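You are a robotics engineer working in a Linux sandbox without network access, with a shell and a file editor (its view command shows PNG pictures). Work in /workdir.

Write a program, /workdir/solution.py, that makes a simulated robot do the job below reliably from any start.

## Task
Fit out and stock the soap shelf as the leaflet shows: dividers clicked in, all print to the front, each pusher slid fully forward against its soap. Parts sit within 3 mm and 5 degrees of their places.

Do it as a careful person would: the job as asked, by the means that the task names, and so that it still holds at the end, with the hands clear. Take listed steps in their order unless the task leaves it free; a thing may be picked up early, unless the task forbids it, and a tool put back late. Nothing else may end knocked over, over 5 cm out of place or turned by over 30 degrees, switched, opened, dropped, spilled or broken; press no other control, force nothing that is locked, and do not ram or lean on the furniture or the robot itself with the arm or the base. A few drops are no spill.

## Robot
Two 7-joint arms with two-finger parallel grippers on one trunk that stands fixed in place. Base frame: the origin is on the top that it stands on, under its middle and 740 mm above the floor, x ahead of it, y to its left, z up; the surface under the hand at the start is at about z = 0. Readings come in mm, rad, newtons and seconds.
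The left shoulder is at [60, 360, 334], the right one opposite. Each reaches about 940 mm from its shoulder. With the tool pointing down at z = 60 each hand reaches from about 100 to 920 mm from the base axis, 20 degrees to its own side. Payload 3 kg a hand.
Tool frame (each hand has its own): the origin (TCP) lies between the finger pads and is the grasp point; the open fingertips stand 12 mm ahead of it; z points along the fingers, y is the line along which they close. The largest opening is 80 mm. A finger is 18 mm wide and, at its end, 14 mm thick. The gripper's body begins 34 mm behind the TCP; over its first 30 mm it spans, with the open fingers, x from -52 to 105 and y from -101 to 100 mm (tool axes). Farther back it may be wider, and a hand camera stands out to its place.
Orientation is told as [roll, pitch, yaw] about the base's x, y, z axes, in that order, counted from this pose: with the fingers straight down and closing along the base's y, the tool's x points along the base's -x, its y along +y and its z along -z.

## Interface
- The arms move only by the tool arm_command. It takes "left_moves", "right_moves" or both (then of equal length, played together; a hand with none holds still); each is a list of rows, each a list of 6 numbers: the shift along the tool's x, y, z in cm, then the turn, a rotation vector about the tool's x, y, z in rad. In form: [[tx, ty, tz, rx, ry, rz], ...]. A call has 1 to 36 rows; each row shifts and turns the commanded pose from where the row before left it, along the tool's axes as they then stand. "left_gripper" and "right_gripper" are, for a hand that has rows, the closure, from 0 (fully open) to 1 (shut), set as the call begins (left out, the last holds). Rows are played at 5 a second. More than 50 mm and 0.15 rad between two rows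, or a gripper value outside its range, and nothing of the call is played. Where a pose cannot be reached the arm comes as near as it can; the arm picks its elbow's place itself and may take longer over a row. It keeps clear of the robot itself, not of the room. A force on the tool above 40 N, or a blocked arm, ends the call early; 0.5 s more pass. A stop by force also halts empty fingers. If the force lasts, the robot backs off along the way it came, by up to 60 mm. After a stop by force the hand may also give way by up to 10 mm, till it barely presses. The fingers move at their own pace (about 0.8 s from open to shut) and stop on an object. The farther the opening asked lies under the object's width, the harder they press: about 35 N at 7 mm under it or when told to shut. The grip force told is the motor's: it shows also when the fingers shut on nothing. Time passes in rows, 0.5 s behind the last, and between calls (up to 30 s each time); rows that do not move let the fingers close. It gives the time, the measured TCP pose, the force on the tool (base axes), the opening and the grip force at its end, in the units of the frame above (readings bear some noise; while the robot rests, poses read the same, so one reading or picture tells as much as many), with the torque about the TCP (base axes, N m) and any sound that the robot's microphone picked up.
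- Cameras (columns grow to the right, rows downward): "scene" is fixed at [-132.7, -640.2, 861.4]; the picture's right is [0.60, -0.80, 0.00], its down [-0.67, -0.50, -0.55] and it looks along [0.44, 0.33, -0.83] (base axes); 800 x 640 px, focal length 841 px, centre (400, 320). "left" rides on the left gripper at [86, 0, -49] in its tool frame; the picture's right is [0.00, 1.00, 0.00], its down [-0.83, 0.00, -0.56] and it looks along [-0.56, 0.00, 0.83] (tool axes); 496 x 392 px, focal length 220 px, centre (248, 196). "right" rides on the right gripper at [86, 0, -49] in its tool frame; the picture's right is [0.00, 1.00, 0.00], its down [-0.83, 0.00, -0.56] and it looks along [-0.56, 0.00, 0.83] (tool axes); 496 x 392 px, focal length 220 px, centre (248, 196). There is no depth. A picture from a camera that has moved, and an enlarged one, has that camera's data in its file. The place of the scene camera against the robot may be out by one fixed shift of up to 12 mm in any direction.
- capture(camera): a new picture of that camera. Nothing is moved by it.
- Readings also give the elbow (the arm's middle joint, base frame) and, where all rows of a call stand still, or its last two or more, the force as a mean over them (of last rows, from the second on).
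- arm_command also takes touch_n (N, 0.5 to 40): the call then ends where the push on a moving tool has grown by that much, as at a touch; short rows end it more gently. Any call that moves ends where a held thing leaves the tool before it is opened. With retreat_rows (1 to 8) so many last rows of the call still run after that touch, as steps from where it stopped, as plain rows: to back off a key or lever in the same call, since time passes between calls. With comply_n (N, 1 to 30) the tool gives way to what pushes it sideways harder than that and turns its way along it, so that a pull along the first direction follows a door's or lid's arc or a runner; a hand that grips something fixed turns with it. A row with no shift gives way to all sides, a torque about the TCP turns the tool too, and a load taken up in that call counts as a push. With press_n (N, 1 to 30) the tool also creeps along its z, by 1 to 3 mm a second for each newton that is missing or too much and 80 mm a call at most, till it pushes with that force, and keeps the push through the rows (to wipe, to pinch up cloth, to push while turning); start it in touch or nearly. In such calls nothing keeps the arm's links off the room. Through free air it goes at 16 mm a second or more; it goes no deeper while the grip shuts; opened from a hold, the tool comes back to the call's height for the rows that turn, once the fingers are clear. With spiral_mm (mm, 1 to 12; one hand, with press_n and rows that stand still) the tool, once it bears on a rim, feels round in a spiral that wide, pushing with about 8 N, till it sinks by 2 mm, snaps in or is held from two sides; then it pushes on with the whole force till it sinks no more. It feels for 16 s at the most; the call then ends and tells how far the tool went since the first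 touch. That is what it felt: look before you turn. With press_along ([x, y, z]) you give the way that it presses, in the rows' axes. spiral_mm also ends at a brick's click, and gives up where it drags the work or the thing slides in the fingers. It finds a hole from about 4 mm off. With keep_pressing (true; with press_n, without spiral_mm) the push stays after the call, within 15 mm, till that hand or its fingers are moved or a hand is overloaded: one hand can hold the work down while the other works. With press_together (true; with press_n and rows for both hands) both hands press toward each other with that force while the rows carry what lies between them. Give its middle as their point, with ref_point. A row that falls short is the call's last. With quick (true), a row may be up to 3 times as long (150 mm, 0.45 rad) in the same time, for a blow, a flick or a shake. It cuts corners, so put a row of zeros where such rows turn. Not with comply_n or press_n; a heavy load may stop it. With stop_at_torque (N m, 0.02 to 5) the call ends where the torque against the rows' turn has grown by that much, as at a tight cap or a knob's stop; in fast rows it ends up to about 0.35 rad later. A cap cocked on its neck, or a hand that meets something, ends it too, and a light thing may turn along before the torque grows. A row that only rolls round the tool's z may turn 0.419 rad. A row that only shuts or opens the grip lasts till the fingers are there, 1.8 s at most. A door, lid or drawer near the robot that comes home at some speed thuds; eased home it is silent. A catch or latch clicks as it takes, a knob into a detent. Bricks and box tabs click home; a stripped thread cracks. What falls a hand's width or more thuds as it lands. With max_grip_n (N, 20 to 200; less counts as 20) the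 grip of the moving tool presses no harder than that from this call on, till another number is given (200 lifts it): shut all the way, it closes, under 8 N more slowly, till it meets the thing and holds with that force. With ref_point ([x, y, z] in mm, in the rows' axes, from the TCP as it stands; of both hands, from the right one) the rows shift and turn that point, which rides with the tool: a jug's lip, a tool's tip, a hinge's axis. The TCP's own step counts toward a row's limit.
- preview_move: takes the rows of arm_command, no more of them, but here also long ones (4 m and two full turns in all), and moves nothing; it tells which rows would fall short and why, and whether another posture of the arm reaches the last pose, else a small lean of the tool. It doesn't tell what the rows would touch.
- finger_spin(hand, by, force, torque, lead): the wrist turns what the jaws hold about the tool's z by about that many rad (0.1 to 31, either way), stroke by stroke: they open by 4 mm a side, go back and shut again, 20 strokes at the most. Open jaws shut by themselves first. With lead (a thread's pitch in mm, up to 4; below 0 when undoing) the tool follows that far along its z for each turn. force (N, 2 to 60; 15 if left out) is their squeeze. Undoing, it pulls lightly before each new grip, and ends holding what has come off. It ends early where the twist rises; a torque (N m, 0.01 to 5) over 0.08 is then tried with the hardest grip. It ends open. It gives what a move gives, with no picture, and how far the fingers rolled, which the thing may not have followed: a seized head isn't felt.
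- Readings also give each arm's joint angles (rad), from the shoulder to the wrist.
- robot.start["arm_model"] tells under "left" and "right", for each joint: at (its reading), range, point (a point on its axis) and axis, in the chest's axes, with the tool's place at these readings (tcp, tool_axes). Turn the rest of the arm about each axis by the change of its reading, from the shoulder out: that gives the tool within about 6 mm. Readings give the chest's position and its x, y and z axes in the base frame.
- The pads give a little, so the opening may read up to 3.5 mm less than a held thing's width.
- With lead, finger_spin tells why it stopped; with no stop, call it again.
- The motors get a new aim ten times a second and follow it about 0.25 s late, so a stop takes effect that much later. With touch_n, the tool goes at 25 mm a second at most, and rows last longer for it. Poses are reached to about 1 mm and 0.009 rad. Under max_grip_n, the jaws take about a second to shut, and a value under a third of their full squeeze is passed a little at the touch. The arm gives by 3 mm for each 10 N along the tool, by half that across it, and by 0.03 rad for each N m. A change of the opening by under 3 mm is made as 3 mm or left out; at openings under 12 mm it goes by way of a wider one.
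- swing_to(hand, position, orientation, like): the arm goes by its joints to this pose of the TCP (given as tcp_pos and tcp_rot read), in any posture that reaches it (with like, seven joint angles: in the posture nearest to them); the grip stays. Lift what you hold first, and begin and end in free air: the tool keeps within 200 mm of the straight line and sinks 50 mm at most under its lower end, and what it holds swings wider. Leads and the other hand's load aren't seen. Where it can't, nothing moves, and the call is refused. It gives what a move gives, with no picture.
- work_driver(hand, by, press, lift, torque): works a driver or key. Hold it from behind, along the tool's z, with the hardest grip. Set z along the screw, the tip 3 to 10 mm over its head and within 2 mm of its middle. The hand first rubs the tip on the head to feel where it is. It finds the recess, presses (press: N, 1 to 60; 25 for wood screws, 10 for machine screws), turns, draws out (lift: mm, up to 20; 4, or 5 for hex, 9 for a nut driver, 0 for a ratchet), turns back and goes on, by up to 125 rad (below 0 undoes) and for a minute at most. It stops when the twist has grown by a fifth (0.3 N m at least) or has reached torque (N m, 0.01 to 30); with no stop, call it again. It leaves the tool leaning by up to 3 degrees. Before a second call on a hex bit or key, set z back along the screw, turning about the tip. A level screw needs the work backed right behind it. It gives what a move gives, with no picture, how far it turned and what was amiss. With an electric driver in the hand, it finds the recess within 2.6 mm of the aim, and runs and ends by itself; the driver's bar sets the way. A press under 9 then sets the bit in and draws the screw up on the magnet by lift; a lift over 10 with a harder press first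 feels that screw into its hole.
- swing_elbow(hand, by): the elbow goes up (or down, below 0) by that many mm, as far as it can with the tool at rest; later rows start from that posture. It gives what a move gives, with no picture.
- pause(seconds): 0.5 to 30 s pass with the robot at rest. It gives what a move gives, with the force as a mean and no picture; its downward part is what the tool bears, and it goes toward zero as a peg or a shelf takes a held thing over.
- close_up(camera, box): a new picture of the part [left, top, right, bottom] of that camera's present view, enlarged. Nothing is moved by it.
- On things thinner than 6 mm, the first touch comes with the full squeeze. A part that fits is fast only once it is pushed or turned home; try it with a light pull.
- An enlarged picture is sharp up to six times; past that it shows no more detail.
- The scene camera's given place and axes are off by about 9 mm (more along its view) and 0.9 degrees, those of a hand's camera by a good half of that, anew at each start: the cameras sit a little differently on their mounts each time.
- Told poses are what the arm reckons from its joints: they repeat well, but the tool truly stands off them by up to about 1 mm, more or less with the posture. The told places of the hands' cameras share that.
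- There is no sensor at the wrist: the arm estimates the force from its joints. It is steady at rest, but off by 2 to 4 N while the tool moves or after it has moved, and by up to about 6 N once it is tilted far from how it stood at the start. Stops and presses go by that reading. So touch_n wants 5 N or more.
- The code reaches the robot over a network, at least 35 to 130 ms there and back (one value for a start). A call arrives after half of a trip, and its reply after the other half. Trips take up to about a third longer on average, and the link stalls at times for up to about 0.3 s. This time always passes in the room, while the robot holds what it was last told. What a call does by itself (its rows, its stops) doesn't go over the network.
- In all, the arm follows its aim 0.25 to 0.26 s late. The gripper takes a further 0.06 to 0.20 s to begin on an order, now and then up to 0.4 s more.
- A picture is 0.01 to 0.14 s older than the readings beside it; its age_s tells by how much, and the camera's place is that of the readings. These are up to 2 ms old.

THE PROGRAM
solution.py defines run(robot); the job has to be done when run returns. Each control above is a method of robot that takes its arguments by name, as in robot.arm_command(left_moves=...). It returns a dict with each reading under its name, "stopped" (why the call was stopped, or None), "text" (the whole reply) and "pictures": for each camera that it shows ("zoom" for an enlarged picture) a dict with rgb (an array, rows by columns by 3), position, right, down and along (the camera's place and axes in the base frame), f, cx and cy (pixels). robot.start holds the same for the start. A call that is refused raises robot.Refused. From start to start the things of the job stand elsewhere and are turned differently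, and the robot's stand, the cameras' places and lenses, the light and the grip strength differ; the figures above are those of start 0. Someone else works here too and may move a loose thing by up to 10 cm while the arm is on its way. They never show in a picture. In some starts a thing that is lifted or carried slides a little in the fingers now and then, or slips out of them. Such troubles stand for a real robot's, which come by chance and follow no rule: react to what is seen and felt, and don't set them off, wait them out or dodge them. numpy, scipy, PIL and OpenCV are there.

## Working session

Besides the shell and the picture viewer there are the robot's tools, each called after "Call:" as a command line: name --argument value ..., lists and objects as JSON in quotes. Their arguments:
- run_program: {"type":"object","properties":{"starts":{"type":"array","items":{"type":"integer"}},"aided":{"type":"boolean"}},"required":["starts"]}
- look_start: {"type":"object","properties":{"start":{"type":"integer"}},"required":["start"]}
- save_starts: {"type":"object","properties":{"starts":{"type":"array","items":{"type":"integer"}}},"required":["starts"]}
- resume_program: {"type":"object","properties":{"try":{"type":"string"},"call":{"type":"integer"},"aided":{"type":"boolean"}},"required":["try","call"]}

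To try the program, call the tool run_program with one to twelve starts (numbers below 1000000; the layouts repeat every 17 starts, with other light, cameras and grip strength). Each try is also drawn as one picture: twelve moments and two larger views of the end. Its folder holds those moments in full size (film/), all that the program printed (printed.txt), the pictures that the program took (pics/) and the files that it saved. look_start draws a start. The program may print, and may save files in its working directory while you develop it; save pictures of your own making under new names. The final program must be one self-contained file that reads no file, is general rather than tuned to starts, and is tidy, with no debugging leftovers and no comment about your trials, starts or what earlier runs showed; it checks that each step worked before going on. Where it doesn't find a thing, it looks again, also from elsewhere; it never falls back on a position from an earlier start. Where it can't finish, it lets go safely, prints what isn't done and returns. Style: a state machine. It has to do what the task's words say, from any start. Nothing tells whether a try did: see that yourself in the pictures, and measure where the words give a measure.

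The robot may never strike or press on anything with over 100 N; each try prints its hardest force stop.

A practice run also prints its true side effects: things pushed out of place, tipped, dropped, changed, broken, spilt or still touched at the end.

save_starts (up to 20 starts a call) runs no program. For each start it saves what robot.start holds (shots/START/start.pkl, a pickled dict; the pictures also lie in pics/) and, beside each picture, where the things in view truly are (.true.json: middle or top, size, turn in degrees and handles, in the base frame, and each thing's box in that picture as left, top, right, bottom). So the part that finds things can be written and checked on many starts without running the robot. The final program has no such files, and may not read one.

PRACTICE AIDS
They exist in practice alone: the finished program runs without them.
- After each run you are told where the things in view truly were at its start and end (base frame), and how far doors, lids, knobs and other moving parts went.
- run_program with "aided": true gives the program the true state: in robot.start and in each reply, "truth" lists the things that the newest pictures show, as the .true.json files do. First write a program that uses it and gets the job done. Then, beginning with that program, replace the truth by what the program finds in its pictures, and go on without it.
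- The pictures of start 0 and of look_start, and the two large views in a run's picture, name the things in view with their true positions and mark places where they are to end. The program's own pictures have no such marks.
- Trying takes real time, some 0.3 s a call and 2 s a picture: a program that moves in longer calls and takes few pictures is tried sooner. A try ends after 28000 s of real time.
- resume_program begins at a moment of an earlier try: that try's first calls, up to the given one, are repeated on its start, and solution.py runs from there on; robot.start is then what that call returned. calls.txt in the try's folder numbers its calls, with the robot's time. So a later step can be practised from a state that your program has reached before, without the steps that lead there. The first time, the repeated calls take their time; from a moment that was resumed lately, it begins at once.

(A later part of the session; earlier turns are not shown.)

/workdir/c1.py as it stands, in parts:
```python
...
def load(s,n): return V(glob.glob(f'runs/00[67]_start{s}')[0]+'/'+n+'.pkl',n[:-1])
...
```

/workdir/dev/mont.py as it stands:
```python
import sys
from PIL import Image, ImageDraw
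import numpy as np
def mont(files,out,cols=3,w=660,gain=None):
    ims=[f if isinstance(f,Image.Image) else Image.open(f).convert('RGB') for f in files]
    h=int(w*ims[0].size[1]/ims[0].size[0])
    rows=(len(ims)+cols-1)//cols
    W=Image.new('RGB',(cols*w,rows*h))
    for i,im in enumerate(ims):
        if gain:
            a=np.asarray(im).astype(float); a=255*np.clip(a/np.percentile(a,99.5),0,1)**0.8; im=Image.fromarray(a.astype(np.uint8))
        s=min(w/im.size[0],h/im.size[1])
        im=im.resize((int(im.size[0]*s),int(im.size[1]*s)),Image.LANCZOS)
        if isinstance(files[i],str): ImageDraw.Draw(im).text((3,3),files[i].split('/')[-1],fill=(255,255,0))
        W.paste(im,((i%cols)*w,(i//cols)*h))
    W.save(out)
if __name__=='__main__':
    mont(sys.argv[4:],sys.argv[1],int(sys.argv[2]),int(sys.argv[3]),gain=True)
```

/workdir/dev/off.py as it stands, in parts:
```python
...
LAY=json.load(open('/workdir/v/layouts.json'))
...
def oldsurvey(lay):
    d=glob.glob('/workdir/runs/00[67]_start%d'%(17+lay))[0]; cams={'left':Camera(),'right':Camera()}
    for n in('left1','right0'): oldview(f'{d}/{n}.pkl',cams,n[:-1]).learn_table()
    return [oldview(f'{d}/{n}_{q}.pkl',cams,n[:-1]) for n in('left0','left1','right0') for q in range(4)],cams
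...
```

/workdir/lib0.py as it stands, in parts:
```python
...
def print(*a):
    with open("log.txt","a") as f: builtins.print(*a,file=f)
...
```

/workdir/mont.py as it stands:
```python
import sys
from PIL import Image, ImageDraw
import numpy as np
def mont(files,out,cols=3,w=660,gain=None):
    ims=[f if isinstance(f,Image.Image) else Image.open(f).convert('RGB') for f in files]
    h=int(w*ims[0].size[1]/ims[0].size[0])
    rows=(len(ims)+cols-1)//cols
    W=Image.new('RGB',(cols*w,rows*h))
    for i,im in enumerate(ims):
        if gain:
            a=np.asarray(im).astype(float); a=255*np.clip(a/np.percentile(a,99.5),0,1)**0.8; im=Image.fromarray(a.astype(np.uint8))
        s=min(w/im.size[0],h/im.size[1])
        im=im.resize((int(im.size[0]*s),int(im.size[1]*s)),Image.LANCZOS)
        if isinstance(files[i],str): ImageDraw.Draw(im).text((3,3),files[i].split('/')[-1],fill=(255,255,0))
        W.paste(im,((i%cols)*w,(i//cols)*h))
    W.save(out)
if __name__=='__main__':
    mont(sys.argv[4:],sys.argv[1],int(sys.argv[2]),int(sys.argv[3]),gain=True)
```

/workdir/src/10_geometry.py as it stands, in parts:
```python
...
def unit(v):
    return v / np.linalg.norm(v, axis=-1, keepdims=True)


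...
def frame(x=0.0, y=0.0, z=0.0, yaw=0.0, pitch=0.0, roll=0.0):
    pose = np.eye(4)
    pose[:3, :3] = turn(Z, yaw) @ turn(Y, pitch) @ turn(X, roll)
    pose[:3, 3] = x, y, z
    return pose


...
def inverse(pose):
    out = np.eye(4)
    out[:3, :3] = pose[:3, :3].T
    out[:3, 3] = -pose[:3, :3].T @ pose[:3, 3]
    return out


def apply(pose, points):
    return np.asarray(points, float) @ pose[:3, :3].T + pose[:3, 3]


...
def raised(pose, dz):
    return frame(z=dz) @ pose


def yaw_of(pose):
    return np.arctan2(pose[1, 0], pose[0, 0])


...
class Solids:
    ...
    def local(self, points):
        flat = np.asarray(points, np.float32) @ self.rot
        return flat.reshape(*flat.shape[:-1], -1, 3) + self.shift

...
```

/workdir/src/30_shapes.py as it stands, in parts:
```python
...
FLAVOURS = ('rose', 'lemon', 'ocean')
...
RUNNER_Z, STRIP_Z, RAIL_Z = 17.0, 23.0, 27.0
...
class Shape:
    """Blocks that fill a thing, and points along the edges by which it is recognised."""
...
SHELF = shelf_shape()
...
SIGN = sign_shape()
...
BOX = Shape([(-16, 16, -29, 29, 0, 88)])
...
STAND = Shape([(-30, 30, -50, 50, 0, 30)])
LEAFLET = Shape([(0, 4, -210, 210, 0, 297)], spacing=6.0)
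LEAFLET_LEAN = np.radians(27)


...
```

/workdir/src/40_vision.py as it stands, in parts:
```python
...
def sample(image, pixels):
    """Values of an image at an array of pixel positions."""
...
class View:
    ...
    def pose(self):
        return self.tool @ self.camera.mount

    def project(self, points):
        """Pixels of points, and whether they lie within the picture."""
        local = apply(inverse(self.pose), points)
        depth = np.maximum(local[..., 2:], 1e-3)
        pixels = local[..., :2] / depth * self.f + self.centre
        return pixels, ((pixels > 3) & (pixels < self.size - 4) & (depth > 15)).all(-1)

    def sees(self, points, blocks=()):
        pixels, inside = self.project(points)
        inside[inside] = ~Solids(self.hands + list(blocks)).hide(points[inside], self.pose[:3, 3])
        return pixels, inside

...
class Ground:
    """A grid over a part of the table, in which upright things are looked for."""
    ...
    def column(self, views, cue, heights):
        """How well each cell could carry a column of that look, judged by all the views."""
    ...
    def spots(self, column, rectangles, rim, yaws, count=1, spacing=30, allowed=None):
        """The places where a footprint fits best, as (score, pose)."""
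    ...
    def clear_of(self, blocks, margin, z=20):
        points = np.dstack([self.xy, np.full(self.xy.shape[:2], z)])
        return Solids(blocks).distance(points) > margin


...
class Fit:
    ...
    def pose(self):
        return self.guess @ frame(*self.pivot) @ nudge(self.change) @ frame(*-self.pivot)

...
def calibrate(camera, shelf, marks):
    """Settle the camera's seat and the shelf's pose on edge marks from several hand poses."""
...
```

```bash
cd /workdir; cat dev/off.py dev/t2.py; cat lib0.py
```

```text
import pickle,time,json,glob,os
for _f in sorted(glob.glob('/workdir/src/*.py')): exec(compile(open(_f).read(),_f,'exec'))
from PIL import Image, ImageDraw
from mont import mont
np.set_printoptions(precision=2,suppress=True,linewidth=170)
LAY=json.load(open('/workdir/v/layouts.json'))
def _hand(pose,w):
    return [(pose,b) for b in [(-22,22,-102,102,-100,-34)]+[(-11,11,*sorted((s*(w/2-0.5),s*(w/2+15))),-12,13) for s in(1,-1)]+[(-13,13,*sorted((s*(w/2+3),s*(w/2+27))),-34,-10) for s in(1,-1)]]
def oldview(f,cams,side):
    d=pickle.load(open(f,'rb')); s=d['state']; hands=[]
    for h in('left','right'):
        T=np.eye(4); T[:3,:3]=Rotation.from_euler('xyz',s[h+'_tcp_rot']).as_matrix(); T=T@FINGERS_DOWN; T[:3,3]=s[h+'_tcp_pos']; hands+=_hand(T,s[h+'_gripper_width'])
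    return View(d,cams[side],s[side+'_tcp_pos'],hands)
def oldsurvey(lay):
    d=glob.glob('/workdir/runs/00[67]_start%d'%(17+lay))[0]; cams={'left':Camera(),'right':Camera()}
    for n in('left1','right0'): oldview(f'{d}/{n}.pkl',cams,n[:-1]).learn_table()
    return [oldview(f'{d}/{n}_{q}.pkl',cams,n[:-1]) for n in('left0','left1','right0') for q in range(4)],cams
def gray(a,s=1): return Image.fromarray(np.uint8(np.clip(a*255*s,0,255))).convert('RGB')
def draw(v,items,up=2,blocks=()):
    a=v.rgb.astype(float); a=255*np.clip(a/np.percentile(a,99.5),0,1)**0.7
    im=Image.fromarray(a.astype(np.uint8)).resize((a.shape[1]*up,a.shape[0]*up),Image.BICUBIC); d=ImageDraw.Draw(im)
    B=list(blocks)+[(p,b) for s,p in items for b in s.blocks]
    for s,p in items:
        px,ok=v.sees(apply(p,s.points),B)
        for u in (px[ok]+.5)*up-.5: d.rectangle([u[0]-.6,u[1]-.6,u[0]+.6,u[1]+.6],fill=(255,0,0) if s is not globals().get('SIGN') else (0,255,255))
    return im
from off import *
import sys
def yaws(step,lo=-90,hi=90): return np.radians(np.arange(lo,hi,step))
ims=[]
for lay in range(17):
    vs,cams=oldsurvey(lay); t=time.time()
    g=Ground(0,720,-720,720,3.)
    sc,p=g.spots(g.column(vs,'green',[STRIP_Z]),[(-8,8,-112,112)],12,yaws(4))[0]
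    shelf=p@frame(116.5)
    for side in cams:
        marks=[]
        for k in range(0,12,4):
            if vs[k].camera is cams[side]:
                f=Fit(vs[k:k+4],SHELF,shelf,[12,12,4,.01,.01,.06]); marks+=f.marks; sup=f.support
        sh,res=calibrate(cams[side],shelf,marks)
        if side=='left': shelf=sh
        else:
            # align right to left estimate for the offline test
            v=vs[8]; cams[side].mount=inverse(v.tool)@shelf@inverse(sh)@v.pose
    print(lay,'shelf %.2f'%sc,shelf[:2,3],round(np.degrees(yaw_of(shelf)),1),round(sup,2),round(res,2),end=' ')
    allowed=g.clear_of([(shelf,b) for b in SHELF.blocks],20,10)&(g.xy[...,0]>380)
    sc,p=g.spots(g.column(vs,'whole white',[0]),[(0,20,-210,210)],24,yaws(3,-36,37),allowed=allowed)[0]
    f=Fit(vs,LEAFLET,p@frame(pitch=LEAFLET_LEAN),[10,30,10,0,.15,.04]); 
    print('leaf %.2f'%sc,p[:2,3],f.pose[:3,3],np.degrees(Rotation.from_matrix(f.pose[:3,:3]).as_euler('xyz')),round(f.support,2),'t %.1f'%(time.time()-t))
    if lay in(0,5,9): ims+=[draw(vs[k],[(SHELF,shelf),(LEAFLET,f.pose)],1) for k in(6,7,11)]
mont(ims,'/workdir/v/a.png',3,600)
import numpy as np, pickle, builtins
def print(*a):
    with open("log.txt","a") as f: builtins.print(*a,file=f)
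from scipy.spatial.transform import Rotation as Rot
from PIL import Image
R0=np.diag([-1.,1.,-1.])
def rpy2R(r): return Rot.from_euler('xyz',r).as_matrix()@R0
def Rz(a): return Rot.from_euler('z',a).as_matrix()
def Ry(a): return Rot.from_euler('y',a).as_matrix()
def Rx(a): return Rot.from_euler('x',a).as_matrix()
class H:
    def __init__(s,robot):
        s.r=robot; s.st=robot.start; s.n=0
        s.cmd={h:(np.array(s.st[h+'_tcp_pos'],float),rpy2R(s.st[h+'_tcp_rot'])) for h in('left','right')}
    def pose(s,h): return np.array(s.st[h+'_tcp_pos'],float),rpy2R(s.st[h+'_tcp_rot'])
    def move(s,h,p,R=None,grip=None,step=45,hold=0,**kw):
        p0,Ra=s.pose(h); p=np.array(p,float)
        if R is None: R=Ra
        rv=Rot.from_matrix(Ra.T@R).as_rotvec()
        n=max(1,int(np.ceil(max(np.linalg.norm(p-p0)/step,np.linalg.norm(rv)/0.14))))
        rows=[]
        for i in range(n):
            Ri=Ra@Rot.from_rotvec(rv*i/n).as_matrix()
            rows.append([float(x) for x in list(Ri.T@(p-p0)/n/10)+list(rv/n)])
        rows+= [[0.]*6]*hold
        for k in range(0,len(rows),36):
            a={h+'_moves':rows[k:k+36]}
            if grip is not None: a[h+'_gripper']=grip
            s.st=s.r.arm_command(**a,**kw)
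        pp,RR=s.pose(h)
        print('move',h,np.round(p,1),'->',np.round(pp,1),'rot err',np.round(Rot.from_matrix(RR@R.T).as_rotvec(),3),s.st['stopped'],'F',s.st[h+'_ft_force'],'w',s.st[h+'_gripper_width'],'t',s.st['time_s'])
        return s.st
    def snap(s,cam,name,box=None):
        r=s.r.capture(camera=cam) if box is None else s.r.close_up(camera=cam,box=box)
        p=list(r['pictures'].values())[0]
        d=dict(p); d['truth']=r.get('truth'); d['state']={k:v for k,v in s.st.items() if k not in('pictures','text','arm_model')}
        pickle.dump(d,open(name+'.pkl','wb')); Image.fromarray(p['rgb']).save(name+'.png')
        return r
CAMP=np.array([86.,0,-49])
def toolR(yaw,pitch=0.):
    # pitch>0 turns the camera toward looking straight down
    return Rz(np.radians(yaw))@Ry(np.radians(pitch))@R0
def camview(h,hand,target,dist,yaw,pitch,up=0.):
    R=toolR(yaw,pitch); al=R@np.array([-0.5623,0,0.8269]); dn=R@np.array([-0.8269,0,-0.5623])
    ray=al-up*dn; ray/=np.linalg.norm(ray)
    c=np.array(target)-ray*dist
    return h.move(hand,c-R@CAMP,R,hold=1)
def zoomat(h,cam,name,P,mag,base):
    d=np.array(P,float)-base['position']; u=base['cx']+base['f']*(d@base['right'])/(d@base['along']); v=base['cy']+base['f']*(d@base['down'])/(d@base['along'])
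    W,Hh=base['rgb'].shape[1],base['rgb'].shape[0]; w=W/mag/2; hh=Hh/mag/2
    u=np.clip(u,w,W-w); v=np.clip(v,hh,Hh-hh)
    return h.snap(cam,name,[int(round(x)) for x in(u-w,v-hh,u+w,v+hh)])
```

```bash
cd /workdir; sed -i 's/return flat.reshape(\*flat.shape\[:-1\], -1, 3) + self.shift/return flat.reshape(*flat.shape[:-1], len(self.half), 3) + self.shift/' src/10_geometry.py; cd dev; time python3 t2.py
```

```text
0 shelf 0.89 [ 352.46 -150.36] -0.1 0.94 0.27 leaf 0.51 [ 567. -120.] [ 564.13 -123.63   -0.15] [-0.58 26.    1.71] 0.84 t 0.9
1 shelf 0.55 [347.1  -49.24] -0.0 0.98 0.23 leaf 0.54 [549. -42.] [544.51 -41.95   7.18] [ 0.35 30.04  0.73] 0.93 t 0.9
2 shelf 0.88 [ 349.82 -146.78] 0.2 0.97 0.19 leaf 0.54 [ 504. -204.] [ 501.96 -201.88   -0.19] [-0.5  28.59  4.92] 0.8 t 0.8
3 shelf 0.90 [ 349.25 -153.64] 0.1 0.97 0.21 leaf 0.56 [ 696. -297.] [ 687.95 -316.02    0.53] [-0.11 20.18 -0.29] 0.5 t 0.8
4 shelf 0.82 [ 297.85 -195.55] -0.1 0.94 0.16 leaf 0.52 [ 504. -180.] [ 501.72 -177.09    9.44] [ 0.18 30.5  -2.64] 0.83 t 0.8
5 shelf 0.71 [345.98 146.9 ] -0.0 0.95 0.18 leaf 0.54 [510.  39.] [505.83  39.01   6.08] [-0.12 30.2  -0.25] 0.96 t 0.8
6 shelf 0.77 [ 300.21 -201.16] 0.0 0.95 0.29 leaf 0.53 [ 468. -333.] [ 465.27 -330.51    6.65] [ 0.7  31.18 -1.56] 0.79 t 0.8
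7 shelf 0.68 [ 347.82 -148.2 ] 0.1 0.91 0.26 leaf 0.54 [ 522. -309.] [ 515.12 -306.91    8.89] [ 0.83 31.68  1.7 ] 0.79 t 0.8
8 shelf 0.81 [352.84 -51.26] 0.1 0.96 0.18 leaf 0.55 [558. -48.] [553.85 -45.7    2.4 ] [ 0.95 29.77 -1.  ] 0.9 t 0.8
9 shelf 0.84 [349.74 153.71] -0.1 0.94 0.21 leaf 0.56 [510.  93.] [509.99  92.08 -12.75] [-0.09 22.15 -3.22] 0.78 t 0.8
10 shelf 0.84 [350.38  49.66] 0.1 0.94 0.21 leaf 0.55 [564.  60.] [557.79  61.89  10.64] [ 0.75 30.26 -1.45] 0.9 t 0.8
11 shelf 0.68 [347.36 -47.11] -0.0 0.73 0.6 leaf 0.55 [ 696. -123.] [ 686.96 -137.84   -6.41] [-0.35 28.38 -0.76] 0.33 t 0.8
12 shelf 0.89 [ 350.26 -152.23] 0.2 0.96 0.22 leaf 0.55 [ 522. -231.] [ 517.61 -226.84    9.09] [ 0.98 30.77 -9.98] 0.86 t 0.8
13 shelf 0.86 [351.2   49.35] 0.1 0.97 0.2 leaf 0.54 [495. -96.] [492.22 -97.48  10.16] [-0.05 30.72 -3.11] 0.87 t 0.8
14 shelf 0.88 [352.23  50.2 ] -0.0 0.96 0.19 leaf 0.54 [552. -39.] [545.48 -40.63   9.61] [-0.31 30.29 -0.64] 0.94 t 0.8
15 shelf 0.91 [347.21  -4.2 ] 0.1 0.93 0.17 leaf 0.54 [513. -93.] [508.35 -88.88   2.6 ] [-1.   29.97 -5.11] 0.78 t 0.8
16 shelf 0.79 [356.08 148.12] -0.1 0.94 0.2 leaf 0.53 [552.  54.] [546.91  57.99   4.28] [ 1.07 28.84  2.28] 0.81 t 0.9
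real	0m15.370s
user	0m21.097s
sys	0m0.359s
```

View /workdir/start0/pics/000_scene.png

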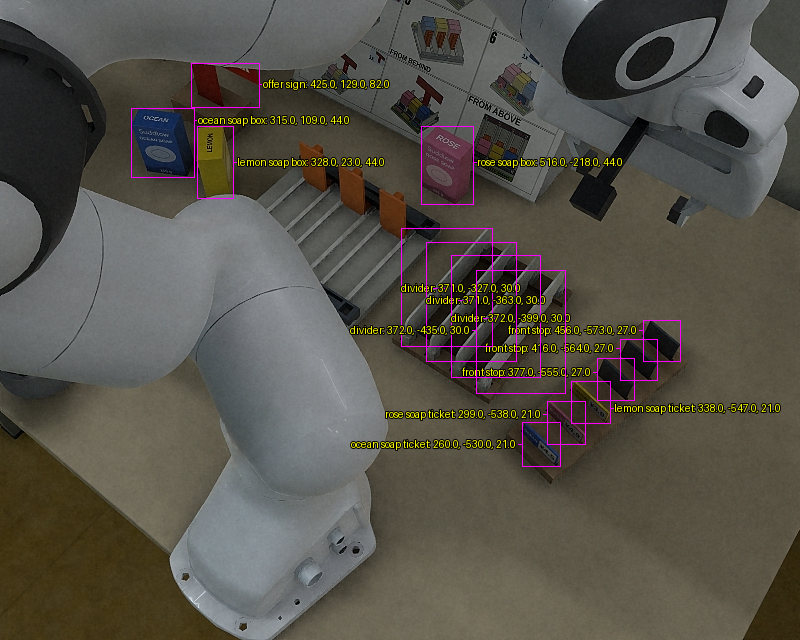

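View /workdir/v/a.png

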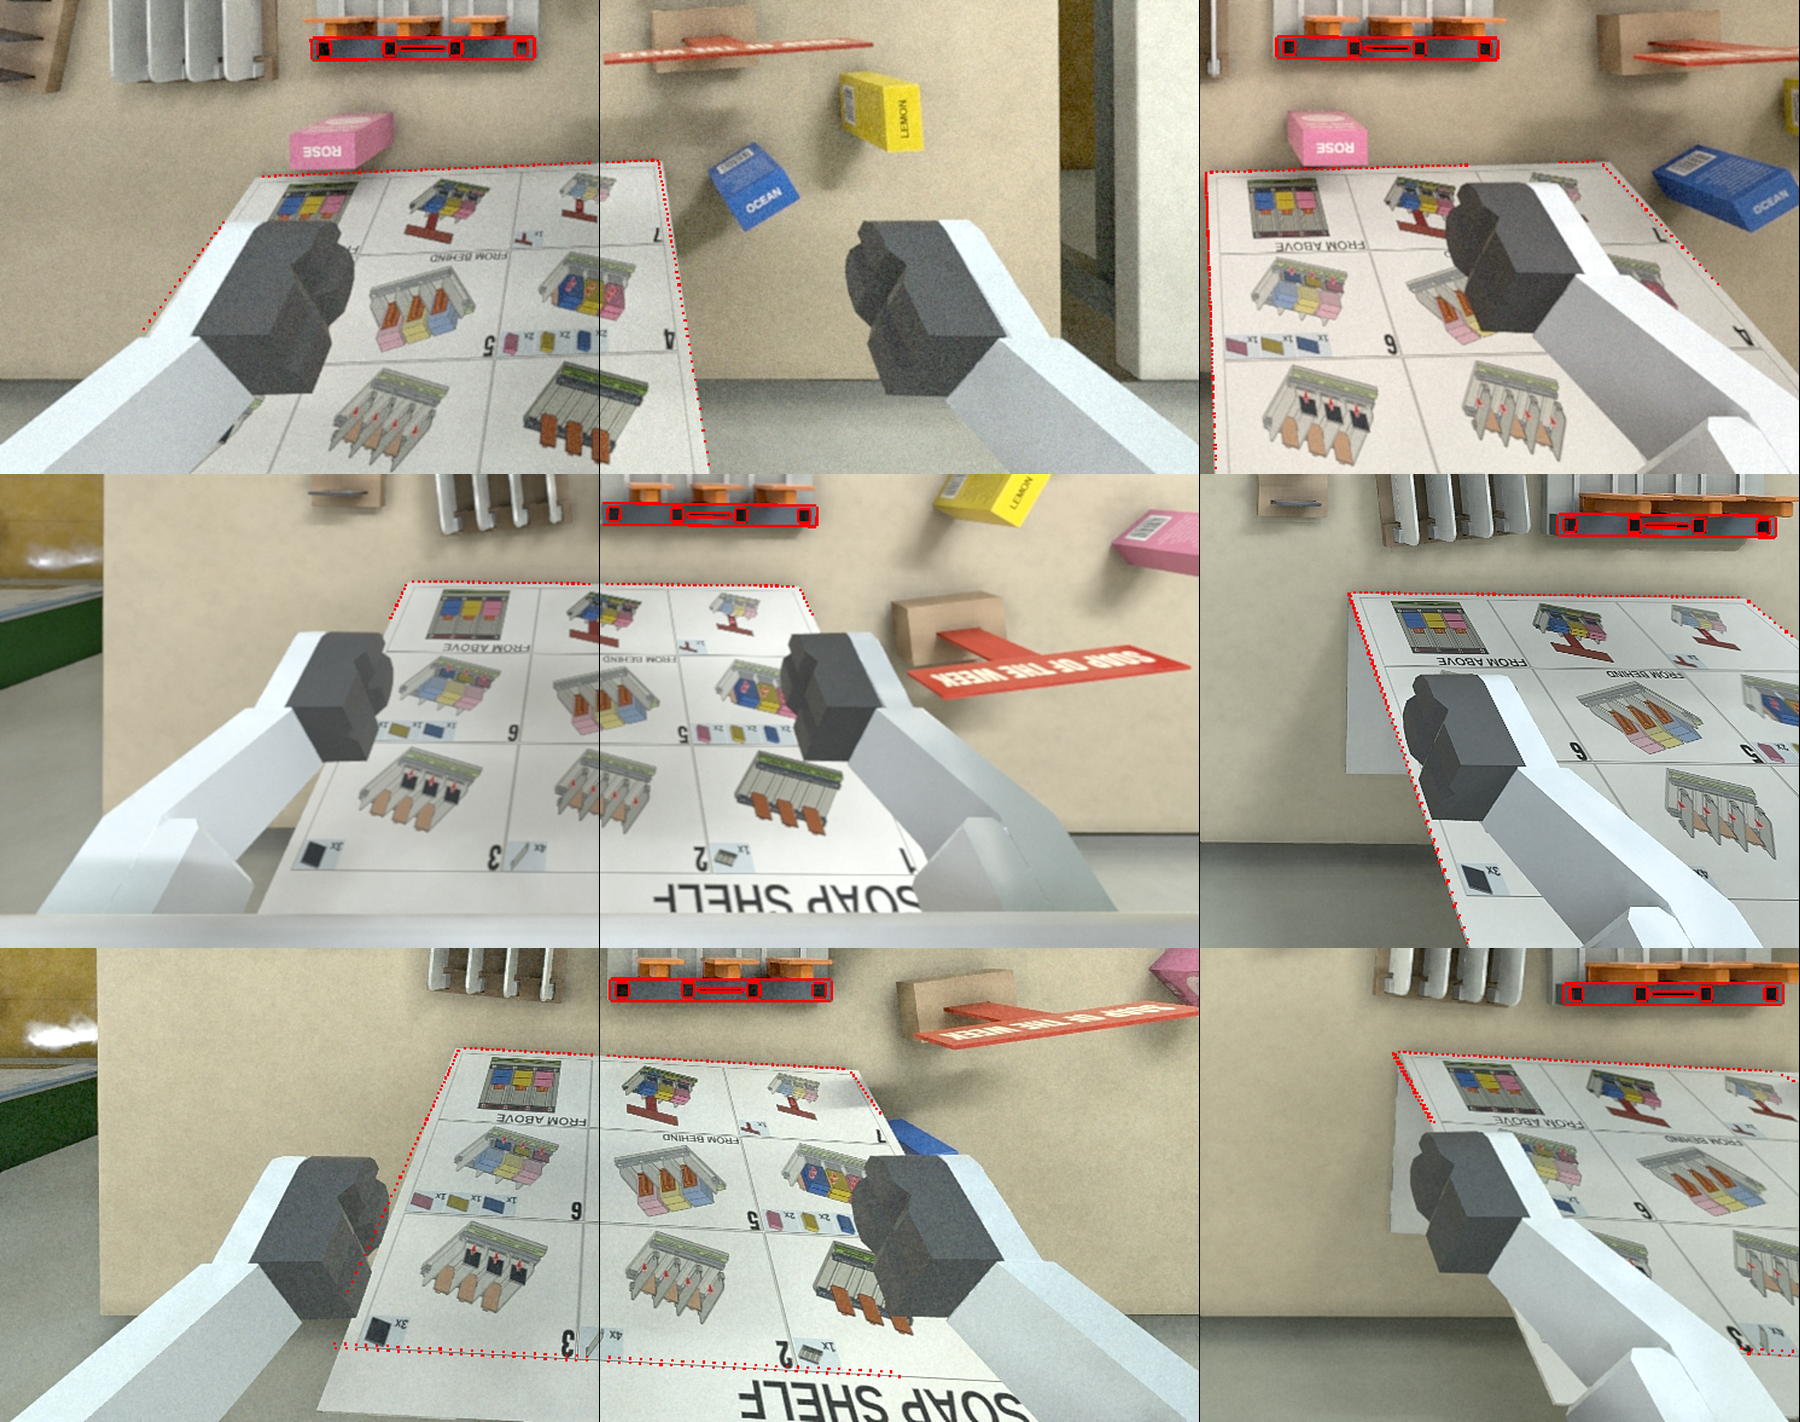

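```bash
cd /workdir; python3 -c "
import json
L=json.load(open('v/layouts.json'))
for k in ['0','3','11']:
    v=L[k] if isinstance(L,dict) else L[int(k)]
    print(k); 
    for t in v: print('  ',t)
" | cut -c1-200 | head -60; cat dev/mont.py
```

```text
0
   shelf
   things
3
   shelf
   things
11
   shelf
   things
import sys
from PIL import Image, ImageDraw
import numpy as np
def mont(files,out,cols=3,w=660,gain=None):
    ims=[f if isinstance(f,Image.Image) else Image.open(f).convert('RGB') for f in files]
    h=int(w*ims[0].size[1]/ims[0].size[0])
    rows=(len(ims)+cols-1)//cols
    W=Image.new('RGB',(cols*w,rows*h))
    for i,im in enumerate(ims):
        if gain:
            a=np.asarray(im).astype(float); a=255*np.clip(a/np.percentile(a,99.5),0,1)**0.8; im=Image.fromarray(a.astype(np.uint8))
        s=min(w/im.size[0],h/im.size[1])
        im=im.resize((int(im.size[0]*s),int(im.size[1]*s)),Image.LANCZOS)
        if isinstance(files[i],str): ImageDraw.Draw(im).text((3,3),files[i].split('/')[-1],fill=(255,255,0))
        W.paste(im,((i%cols)*w,(i//cols)*h))
    W.save(out)
if __name__=='__main__':
    mont(sys.argv[4:],sys.argv[1],int(sys.argv[2]),int(sys.argv[3]),gain=True)
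```

```bash
cd /workdir; python3 -c "
import json
L=json.load(open('v/layouts.json'))
for k in ['0']:
    print(L[k]['shelf'])
    for t in L[k]['things']: print('  ',t)
" | cut -c1-220 | head -30; ls runs/006_start17 runs/008* | head -70 | tr '\n' ' '
```

```text
[351.8929748535156, -149.96791076660156]
   {'name': 'front stop', 'centre': [377.0, -555.0, 27.0], 'size': [44.0, 3.0, 46.0], 'yaw': -102.0, 'tilt': 0, 'foot_top_z': [4.0, 50.0]}
   {'name': 'rose soap ticket', 'centre': [299.0, -538.0, 21.0], 'size': [52.0, 3.0, 33.0], 'yaw': -102.0, 'tilt': 0, 'foot_top_z': [4.0, 37.0]}
   {'name': 'rose soap box', 'centre': [108.0, 199.0, 44.0], 'size': [58.0, 32.0, 88.0], 'yaw': -106.0, 'tilt': 0, 'foot_top_z': [0.0, 88.0]}
   {'name': 'rose soap box', 'centre': [516.0, -218.0, 44.0], 'size': [58.0, 32.0, 88.0], 'yaw': -89.0, 'tilt': 0, 'foot_top_z': [0.0, 88.0]}
   {'name': 'front stop', 'centre': [416.0, -564.0, 27.0], 'size': [44.0, 3.0, 46.0], 'yaw': -102.0, 'tilt': 0, 'foot_top_z': [4.0, 50.0]}
   {'name': 'lemon soap ticket', 'centre': [338.0, -547.0, 21.0], 'size': [52.0, 3.0, 33.0], 'yaw': -102.0, 'tilt': 0, 'foot_top_z': [4.0, 37.0]}
   {'name': 'lemon soap box', 'centre': [490.0, 290.0, 44.0], 'size': [58.0, 32.0, 88.0], 'yaw': -176.0, 'tilt': 0, 'foot_top_z': [0.0, 88.0]}
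   {'name': 'lemon soap box', 'centre': [328.0, 23.0, 44.0], 'size': [58.0, 32.0, 88.0], 'yaw': 43.0, 'tilt': 0, 'foot_top_z': [0.0, 88.0]}
   {'name': 'front stop', 'centre': [456.0, -573.0, 27.0], 'size': [44.0, 3.0, 46.0], 'yaw': -102.0, 'tilt': 0, 'foot_top_z': [4.0, 50.0]}
   {'name': 'ocean soap ticket', 'centre': [260.0, -530.0, 21.0], 'size': [52.0, 3.0, 33.0], 'yaw': -102.0, 'tilt': 0, 'foot_top_z': [4.0, 37.0]}
   {'name': 'ocean soap box', 'centre': [315.0, 109.0, 44.0], 'size': [58.0, 32.0, 88.0], 'yaw': -62.0, 'tilt': 0, 'foot_top_z': [0.0, 88.0]}
   {'name': 'ocean soap box', 'centre': [560.0, 169.0, 44.0], 'size': [58.0, 32.0, 88.0], 'yaw': 121.0, 'tilt': 0, 'foot_top_z': [0.0, 88.0]}
   {'name': 'offer sign', 'centre': [425.0, 129.0, 82.0], 'size': [200.0, 4.0, 155.0], 'yaw': -86.0, 'tilt': 1, 'foot_top_z': [4.0, 159.0]}
   {'name': 'divider', 'centre': [371.0, -327.0, 30.0], 'size': [12.0, 180.0, 52.0], 'yaw': -89.0, 'tilt': 0, 'foot_top_z': [4.0, 56.0]}
   {'name': 'divider', 'centre': [371.0, -363.0, 30.0], 'size': [12.0, 180.0, 52.0], 'yaw': -89.0, 'tilt': 0, 'foot_top_z': [4.0, 56.0]}
   {'name': 'divider', 'centre': [372.0, -399.0, 30.0], 'size': [12.0, 180.0, 52.0], 'yaw': -89.0, 'tilt': 0, 'foot_top_z': [4.0, 56.0]}
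runs/006_start17: calls.txt film film.png left0.pkl left0.png left0_0.pkl left0_0.png left0_1.pkl left0_1.png left0_2.pkl left0_2.png left0_3.pkl left0_3.png left1.pkl left1.png left1_0.pkl left1_0.png left1_1.pkl left1_1.png left1_2.pkl left1_2.png left1_3.pkl left1_3.png pics printed.txt right0.pkl right0.png right0_0.pkl right0_0.png right0_1.pkl right0_1.png right0_2.pkl right0_2.png right0_3.pkl right0_3.png scene.pkl scene.png solution.py  runs/008_start13: a0.pkl a0.png a1.pkl a1.png a2.pkl a2.png a3.pkl a3.png a4.pkl a4.png a5.pkl a5.png b0.pkl b0.png b1.pkl b1.png b2.pkl b2.png b3.pkl b3.png c0.pkl c0.png c1.pkl c1.png c2.pkl c2.png c3.pkl c3.png c5.pkl 
```

```bash
cd /workdir; python3 - <<'E'
import re
s=open('src/30_shapes.py').read()
s=s.replace("""LEAFLET = Shape([(0, 4, -210, 210, 0, 297)], spacing=6.0)
LEAFLET_LEAN = np.radians(27)
""","""LEAFLET = Shape([(0, 4, -210, 210, 0, 297)], spacing=6.0)
LEAFLET_SEAT = frame(z=8, pitch=np.radians(30))
""")
open('src/30_shapes.py','w').write(s)
E
cat > dev/t2.py <<'E'
from off import *
import sys
def yaws(step,lo=-90,hi=90): return np.radians(np.arange(lo,hi,step))
def truth(lay,key): return [t for t in LAY[str(lay)]['things'] if key in t['name']]
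def err(lay,key,p,sym=np.pi):
    ts=truth(lay,key)
    if not ts: return 'n/a'
    t=min(ts,key=lambda t:np.hypot(*(np.array(t['centre'][:2])-p[:2,3])))
    dy=(yaw_of(p)-np.radians(t['yaw']+90)+sym/2)%sym-sym/2
    return '%.0f/%.0f'%(np.hypot(*(np.array(t['centre'][:2])-p[:2,3])),np.degrees(dy))
def prep(lay):
    vs,cams=oldsurvey(lay)
    g=Ground(0,720,-720,720,3.)
    sc,p=g.spots(g.column(vs,'green',[STRIP_Z]),[(-8,8,-112,112)],12,yaws(4))[0]
    shelf=p@frame(116.5)
    for side in cams:
        marks=[]
        for k in range(0,12,4):
            if vs[k].camera is cams[side]:
                f=Fit(vs[k:k+4],SHELF,shelf,[12,12,4,.01,.01,.06]); marks+=f.marks
        sh,res=calibrate(cams[side],shelf,marks)
        if side=='left': shelf=sh
        else:
            v=vs[8]; cams[side].mount=inverse(v.tool)@shelf@inverse(sh)@v.pose
    return vs,g,shelf
if __name__=='__main__':
  faces=[]
  for lay in range(17):
    vs,g,shelf=prep(lay); t=time.time()
    B=[(shelf,b) for b in SHELF.blocks]
    allowed=g.clear_of(B,20,10)
    best=[]
    for sc,p in g.spots(g.column(vs,'whole white',[8]),[(0,20,-210,210)],24,yaws(3,-36,37),count=3,spacing=60,allowed=allowed&(g.xy[...,0]>380)):
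        f=Fit(vs,LEAFLET,p@LEAFLET_SEAT,[10,30,4,0,.02,.04]); best.append((f.support,sc,f.pose))
    print(lay,'leaf',[(round(a,2),round(b,2),p[:2,3].round()) for a,b,p in best])
    leaf=max(best,key=lambda b:b[0]*b[1])[2]
    foot=leaf@inverse(LEAFLET_SEAT)
    allowed&=g.clear_of([(foot,(0,400,-210,210,0,100))],12)
    sc,p=g.spots(g.column(vs,'red',[112,125,150]),[(-2,2,-100,100)],14,yaws(2),allowed=allowed)[0]
    f=Fit(vs,SIGN,raised(p,4),[6,8,2,0,.03,.04]); print('   sign %.2f %.2f'%(sc,f.support),err(lay,'sign',f.pose),round(np.degrees(yaw_of(f.pose))),end=' ')
    sc,p=g.spots(g.column(vs,'ridge',[56]),[(-85,85,y-2,y+2) for y in(-54,-18,18,54)],14,yaws(2),allowed=allowed)[0]
    print('rack %.2f'%sc,[err(lay,'divider',p@frame(y=y)) for y in(-54,18)],round(np.degrees(yaw_of(p))),end=' ')
    allowed&=g.clear_of([(p,(-95,95,-70,70,0,50))],10)
    sc,p=g.spots(g.column(vs,'plate',[22,33]),[(x-2,x+2,-24,24) for x in range(-100,101,40)],16,yaws(2),allowed=allowed)[0]
    print('holder %.2f'%sc,[err(lay,k,p@frame(x)) for k,x in(('ocean soap t',-100),('stop',100))],round(np.degrees(yaw_of(p))))
    allowed&=g.clear_of([(p,(-115,115,-36,36,0,50))],10)
    print('   ',end='')
    for fl in FLAVOURS:
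        for k,(sc,p) in enumerate(g.spots(g.column(vs,'whole '+fl,[10,44,80]),[(-16,16,-29,29)],10,yaws(10),count=3,spacing=40,allowed=allowed)):
            f=Fit(vs,BOX,p,[6,6,0,0,0,.3]); print('%s %.2f %.2f'%(fl[0],sc,f.support),err(lay,fl+' soap box',f.pose) if k<2 else '|',end='  ')
    print('t %.1f'%(time.time()-t))
E
cd dev; python3 t2.py
```

```text
0 leaf [(np.float64(0.78), np.float64(0.51), array([ 562., -123.])), (np.float64(0.62), np.float64(0.45), array([559., -59.])), (np.float64(0.32), np.float64(0.44), array([ 687., -116.]))]
   sign 0.35 0.71 23/-1 3 rack 0.52 ['39/-1', '4/-1'] 0 holder 0.50 ['5/0', '3/0'] -12
   r 0.71 0.82 3/0  r 0.65 0.87 2/-0  r 0.30 0.42 |  l 0.72 0.82 4/-1  l 0.63 0.78 2/-0  l 0.24 0.55 |  o 0.70 0.85 4/0  o 0.51 0.86 3/1  o 0.17 0.49 |  t 3.5
1 leaf [(np.float64(0.93), np.float64(0.54), array([544., -42.])), (np.float64(0.51), np.float64(0.51), array([683., -12.])), (np.float64(0.41), np.float64(0.46), array([688., -92.]))]
   sign 0.38 0.90 4/0 17 rack 0.66 ['37/1', '6/1'] 2 holder 0.56 ['3/-1', '5/-1'] 8
   r 0.75 0.87 3/0  r 0.69 0.88 4/1  r 0.32 0.52 |  l 0.75 0.87 3/-0  l 0.67 0.87 3/-0  l 0.20 0.55 |  o 0.64 0.93 4/0  o 0.51 0.94 3/1  o 0.22 0.56 |  t 3.6
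2 leaf [(np.float64(0.8), np.float64(0.54), array([ 500., -202.])), (np.float64(0.51), np.float64(0.51), array([ 683., -213.])), (np.float64(0.51), np.float64(0.45), array([ 494., -132.]))]
   sign 0.34 0.89 4/0 -11 rack 0.71 ['33/0', '5/0'] -4 holder 0.47 ['6/-3', '4/-3'] 4
   r 0.69 0.99 3/-0  r 0.65 0.94 2/-0  r 0.18 0.36 |  l 0.68 0.93 3/-0  l 0.63 0.93 2/1  l 0.27 0.38 |  o 0.63 0.93 4/-1  o 0.56 0.95 2/0  o 0.19 0.30 |  t 3.6
3 leaf [(np.float64(0.38), np.float64(0.56), array([ 691., -320.])), (np.float64(0.88), np.float64(0.55), array([ 526., -276.])), (np.float64(0.48), np.float64(0.52), array([ 686., -396.]))]
   sign 0.32 0.77 4/0 -7 rack 0.59 ['40/1', '6/1'] -4 holder 0.51 ['2/-1', '7/-1'] 6
   r 0.80 0.95 4/-0  r 0.65 0.93 4/-1  r 0.33 0.42 |  l 0.64 0.94 4/-1  l 0.63 0.94 4/-0  l 0.24 0.42 |  o 0.76 0.78 4/-1  o 0.61 0.87 4/-0  o 0.24 0.52 |  t 3.6
4 leaf [(np.float64(0.83), np.float64(0.52), array([ 502., -177.])), (np.float64(0.4), np.float64(0.5), array([ 688., -183.])), (np.float64(0.34), np.float64(0.45), array([ 684., -106.]))]
   sign 0.43 0.86 5/-0 -7 rack 0.69 ['33/1', '10/1'] -8 holder 0.56 ['5/-2', '6/-2'] -6
   r 0.62 0.93 4/-1  r 0.47 0.89 5/-0  r 0.29 0.47 |  l 0.75 0.90 6/1  l 0.51 0.92 5/0  l 0.20 0.35 |  o 0.76 0.98 5/0  o 0.44 0.90 6/0  o 0.28 0.42 |  t 3.6
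5 leaf [(np.float64(0.96), np.float64(0.55), array([506.,  39.])), (np.float64(0.52), np.float64(0.45), array([504., -38.])), (np.float64(0.58), np.float64(0.44), array([506., 107.]))]
   sign 0.27 0.31 9/-16 -9 rack 0.64 ['43/-1', '19/-1'] 6 holder 0.57 ['4/-1', '8/-1'] -2
   r 0.80 0.83 5/-0  r 0.68 0.99 5/-0  r 0.21 0.32 |  l 0.70 0.95 5/-1  l 0.65 0.89 5/0  l 0.30 0.36 |  o 0.78 0.89 5/0  o 0.52 0.88 5/-2  o 0.32 0.41 |  t 3.7
6 leaf [(np.float64(0.7), np.float64(0.54), array([ 465., -329.])), (np.float64(0.3), np.float64(0.48), array([ 686., -409.])), (np.float64(0.57), np.float64(0.45), array([ 461., -413.]))]
   sign 0.67 0.86 3/-0 5 rack 0.61 ['38/1', '2/1'] 0 holder 0.51 ['3/-3', '8/-3'] 10
   r 0.77 0.87 1/0  r 0.66 0.95 1/0  r 0.21 0.43 |  l 0.73 0.95 1/1  l 0.57 0.92 1/-0  l 0.30 0.42 |  o 0.43 0.52 4/14  o 0.39 0.92 2/1  o 0.14 0.41 |  t 3.5
7 leaf [(np.float64(0.75), np.float64(0.55), array([ 515., -306.])), (np.float64(0.57), np.float64(0.5), array([ 698., -357.])), (np.float64(0.5), np.float64(0.46), array([ 700., -320.]))]
   sign 0.37 0.81 4/1 -11 rack 0.69 ['40/0', '20/0'] 4 holder 0.51 ['4/-3', '8/-3'] -10
   r 0.68 0.93 3/0  r 0.61 0.87 3/0  r 0.20 0.52 |  l 0.67 0.82 2/-1  l 0.62 0.81 4/0  l 0.34 0.54 |  o 0.47 0.91 3/0  o 0.39 0.97 3/0  o 0.17 0.41 |  t 3.6
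8 leaf [(np.float64(0.88), np.float64(0.55), array([553., -46.])), (np.float64(0.42), np.float64(0.51), array([693., -30.])), (np.float64(0.4), np.float64(0.47), array([691., -95.]))]
   sign 0.46 0.86 5/0 -29 rack 0.68 ['38/1', '2/1'] 10 holder 0.59 ['5/1', '4/1'] 2
   r 0.75 0.96 3/-0  r 0.71 0.97 3/-0  r 0.29 0.37 |  l 0.76 0.94 3/-0  l 0.50 0.96 3/-0  l 0.13 0.30 |  o 0.60 0.92 4/-0  o 0.59 0.92 3/-1  o 0.20 0.33 |  t 3.5
9 leaf [(np.float64(0.88), np.float64(0.57), array([506.,  92.])), (np.float64(0.36), np.float64(0.51), array([689.,  71.])), (np.float64(0.65), np.float64(0.45), array([509., 155.]))]
   sign 0.33 0.53 24/-9 -1 rack 0.63 ['34/0', '11/0'] -6 holder 0.59 ['6/0', '8/0'] 10
   r 0.72 0.85 5/-0  r 0.53 0.91 5/-0  r 0.26 0.47 |  l 0.76 0.80 5/0  l 0.73 0.90 4/1  l 0.27 0.39 |  o 0.67 1.00 3/-0  o 0.62 0.95 4/0  o 0.32 0.50 |  t 3.4
10 leaf [(np.float64(0.92), np.float64(0.56), array([558.,  61.])), (np.float64(0.57), np.float64(0.47), array([560., 100.])), (np.float64(0.55), np.float64(0.45), array([555., -17.]))]
   sign 0.52 0.93 2/-0 -9 rack 0.63 ['36/1', '3/1'] 2 holder 0.61 ['1/-1', '3/-1'] 4
   r 0.77 0.92 1/1  r 0.71 0.89 1/0  r 0.27 0.40 |  l 0.73 0.87 1/-0  l 0.67 0.94 1/1  l 0.28 0.36 |  o 0.71 0.90 1/1  o 0.60 0.87 1/-1  o 0.10 0.39 |  t 3.6
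11 leaf [(np.float64(0.27), np.float64(0.58), array([ 694., -138.])), (np.float64(0.84), np.float64(0.54), array([ 528., -116.])), (np.float64(0.3), np.float64(0.5), array([ 692., -225.]))]
   sign 0.34 0.82 4/0 1 rack 0.39 ['34/0', '4/0'] -6 holder 0.46 ['9/-1', '7/-1'] 16
   r 0.75 0.67 8/-2  r 0.64 0.86 4/1  r 0.26 0.47 |  l 0.68 0.73 4/1  l 0.60 0.72 4/-0  l 0.22 0.53 |  o 0.71 0.92 4/0  o 0.47 0.79 4/-1  o 0.25 0.33 |  t 3.6
12 leaf [(np.float64(0.84), np.float64(0.56), array([ 517., -227.])), (np.float64(0.37), np.float64(0.52), array([ 698., -282.])), (np.float64(0.38), np.float64(0.5), array([ 696., -344.]))]
   sign 0.44 0.87 3/1 0 rack 0.68 ['38/0', '4/0'] -12 holder 0.56 ['3/-1', '3/-1'] -14
   r 0.73 0.91 2/-0  r 0.68 0.80 1/0  r 0.24 0.35 |  l 0.67 0.90 2/1  l 0.46 0.83 3/-0  l 0.27 0.48 |  o 0.78 0.99 3/0  o 0.47 0.95 3/-1  o 0.16 0.46 |  t 3.6
13 leaf [(np.float64(0.87), np.float64(0.54), array([492., -97.])), (np.float64(0.31), np.float64(0.44), array([ 699., -182.])), (np.float64(0.48), np.float64(0.44), array([497., -14.]))]
   sign 0.28 0.87 3/0 16 rack 0.67 ['37/-1', '6/-1'] 14 holder 0.61 ['2/-2', '3/-2'] 8
   r 0.81 0.99 1/-0  r 0.66 0.88 1/-0  r 0.24 0.43 |  l 0.78 0.89 1/1  l 0.58 0.88 2/-0  l 0.46 0.26 |  o 0.64 0.92 1/-0  o 0.61 0.92 1/-2  o 0.12 0.37 |  t 3.7
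14 leaf [(np.float64(0.94), np.float64(0.55), array([545., -41.])), (np.float64(0.48), np.float64(0.51), array([704., -13.])), (np.float64(0.38), np.float64(0.47), array([690., -91.]))]
   sign 0.77 0.87 5/0 0 rack 0.74 ['36/-1', '4/-1'] -10 holder 0.53 ['1/-1', '7/-1'] 12
   r 0.77 0.96 2/-0  r 0.75 0.97 2/0  r 0.30 0.46 |  l 0.70 0.87 2/-1  l 0.68 0.93 2/-0  l 0.53 0.39 |  o 0.74 0.94 4/-1  o 0.42 0.91 2/-0  o 0.16 0.50 |  t 3.5
15 leaf [(np.float64(0.84), np.float64(0.54), array([507., -89.])), (np.float64(0.47), np.float64(0.48), array([680., -83.])), (np.float64(0.5), np.float64(0.44), array([ 500., -167.]))]
   sign 0.31 0.76 4/-0 0 rack 0.62 ['45/1', '22/1'] -2 holder 0.61 ['5/-1', '9/-1'] -2
   r 0.76 0.94 5/0  r 0.70 0.90 5/1  r 0.30 0.46 |  l 0.78 0.96 5/0  l 0.69 0.78 5/-1  l 0.27 0.48 |  o 0.59 0.93 5/-1  o 0.47 0.93 6/0  o 0.18 0.51 |  t 3.5
16 leaf [(np.float64(0.84), np.float64(0.54), array([544.,  58.])), (np.float64(0.59), np.float64(0.46), array([544.,  97.])), (np.float64(0.52), np.float64(0.45), array([548., -22.]))]
   sign 0.30 0.79 6/1 -1 rack 0.67 ['39/0', '4/0'] 0 holder 0.53 ['6/0', '6/0'] -6
   r 0.70 1.00 5/-1  r 0.55 0.98 5/-0  r 0.22 0.46 |  l 0.78 0.95 6/-1  l 0.76 0.85 6/1  l 0.28 0.36 |  o 0.65 0.72 6/-1  o 0.59 0.94 6/1  o 0.14 0.33 |  t 3.6
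```

```bash
cd /workdir/dev; cat > t3.py <<'E'
from t2 import *
def face(vs,p,origin,right,down,w,h,res=0.5):
    u,v=np.meshgrid(np.arange(-w/2,w/2,res)+res/2,np.arange(-h/2,h/2,res)+res/2)
    pts=apply(p,np.array(origin)+u[...,None]*np.array(right)+v[...,None]*np.array(down))
    n=p[:3,:3]@np.cross(down,right); best=None
    for w_ in vs:
        px,ok=w_.sees(pts[::8,::8]); d=w_.pose[:3,3]-apply(p,origin); q=ok.mean()**4*(unit(d)@n)*w_.f/np.linalg.norm(d)
        if best is None or q>best[0]: best=(q,w_)
    q,w_=best
    return q,sample(w_.rgb,w_.project(pts)[0])
rows=[]
for lay in (0,2,8,13):
    vs,g,shelf=prep(lay); row=[]
    for t in truth(lay,'soap box'):
        f=Fit(vs,BOX,frame(*t['centre'][:2],0,np.radians(t['yaw']+90)),[8,8,0,0,0,.05]); p=f.pose
        a=face(vs,p,(-16,0,44),(0,-1,0),(0,0,-1),58,88); b=face(vs,p,(16,0,44),(0,1,0),(0,0,-1),58,88); c=face(vs,p,(0,0,88),(0,-1,0),(-1,0,0),58,32)
        q,im=a if a[0]>b[0] else b
        row.append(np.vstack([c[1],im]))
    rows+=row
im=np.vstack([np.hstack(rows[:12]),np.hstack(rows[12:])]); Image.fromarray(im).save('../v/a.png')
E
python3 t3.py; python3 -c "
import json
L=json.load(open('/workdir/v/layouts.json'))
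print([[t['yaw'] for t in L[k]['things'] if 'sign' in t['name'] or 'ticket' in t['name']] for k in L])"
```

```text
[[-102.0, -102.0, -102.0, -86.0], [-81.0, -81.0, -81.0, -73.0], [-83.0, -83.0, -83.0, -101.0], [-83.0, -83.0, -83.0, -97.0], [-94.0, -94.0, -94.0, -97.0], [-91.0, -91.0, -91.0, -83.0], [-77.0, -77.0, -77.0, -85.0], [-97.0, -97.0, -97.0, -102.0], [-89.0, -89.0, -89.0, -119.0], [-80.0, -80.0, -80.0, -82.0], [-85.0, -85.0, -85.0, -99.0], [-73.0, -73.0, -73.0, -89.0], [-103.0, -103.0, -103.0, -91.0], [-80.0, -80.0, -80.0, -74.0], [-77.0, -77.0, -77.0, -90.0], [-91.0, -91.0, -91.0, -90.0], [-96.0, -96.0, -96.0, -92.0]]
```

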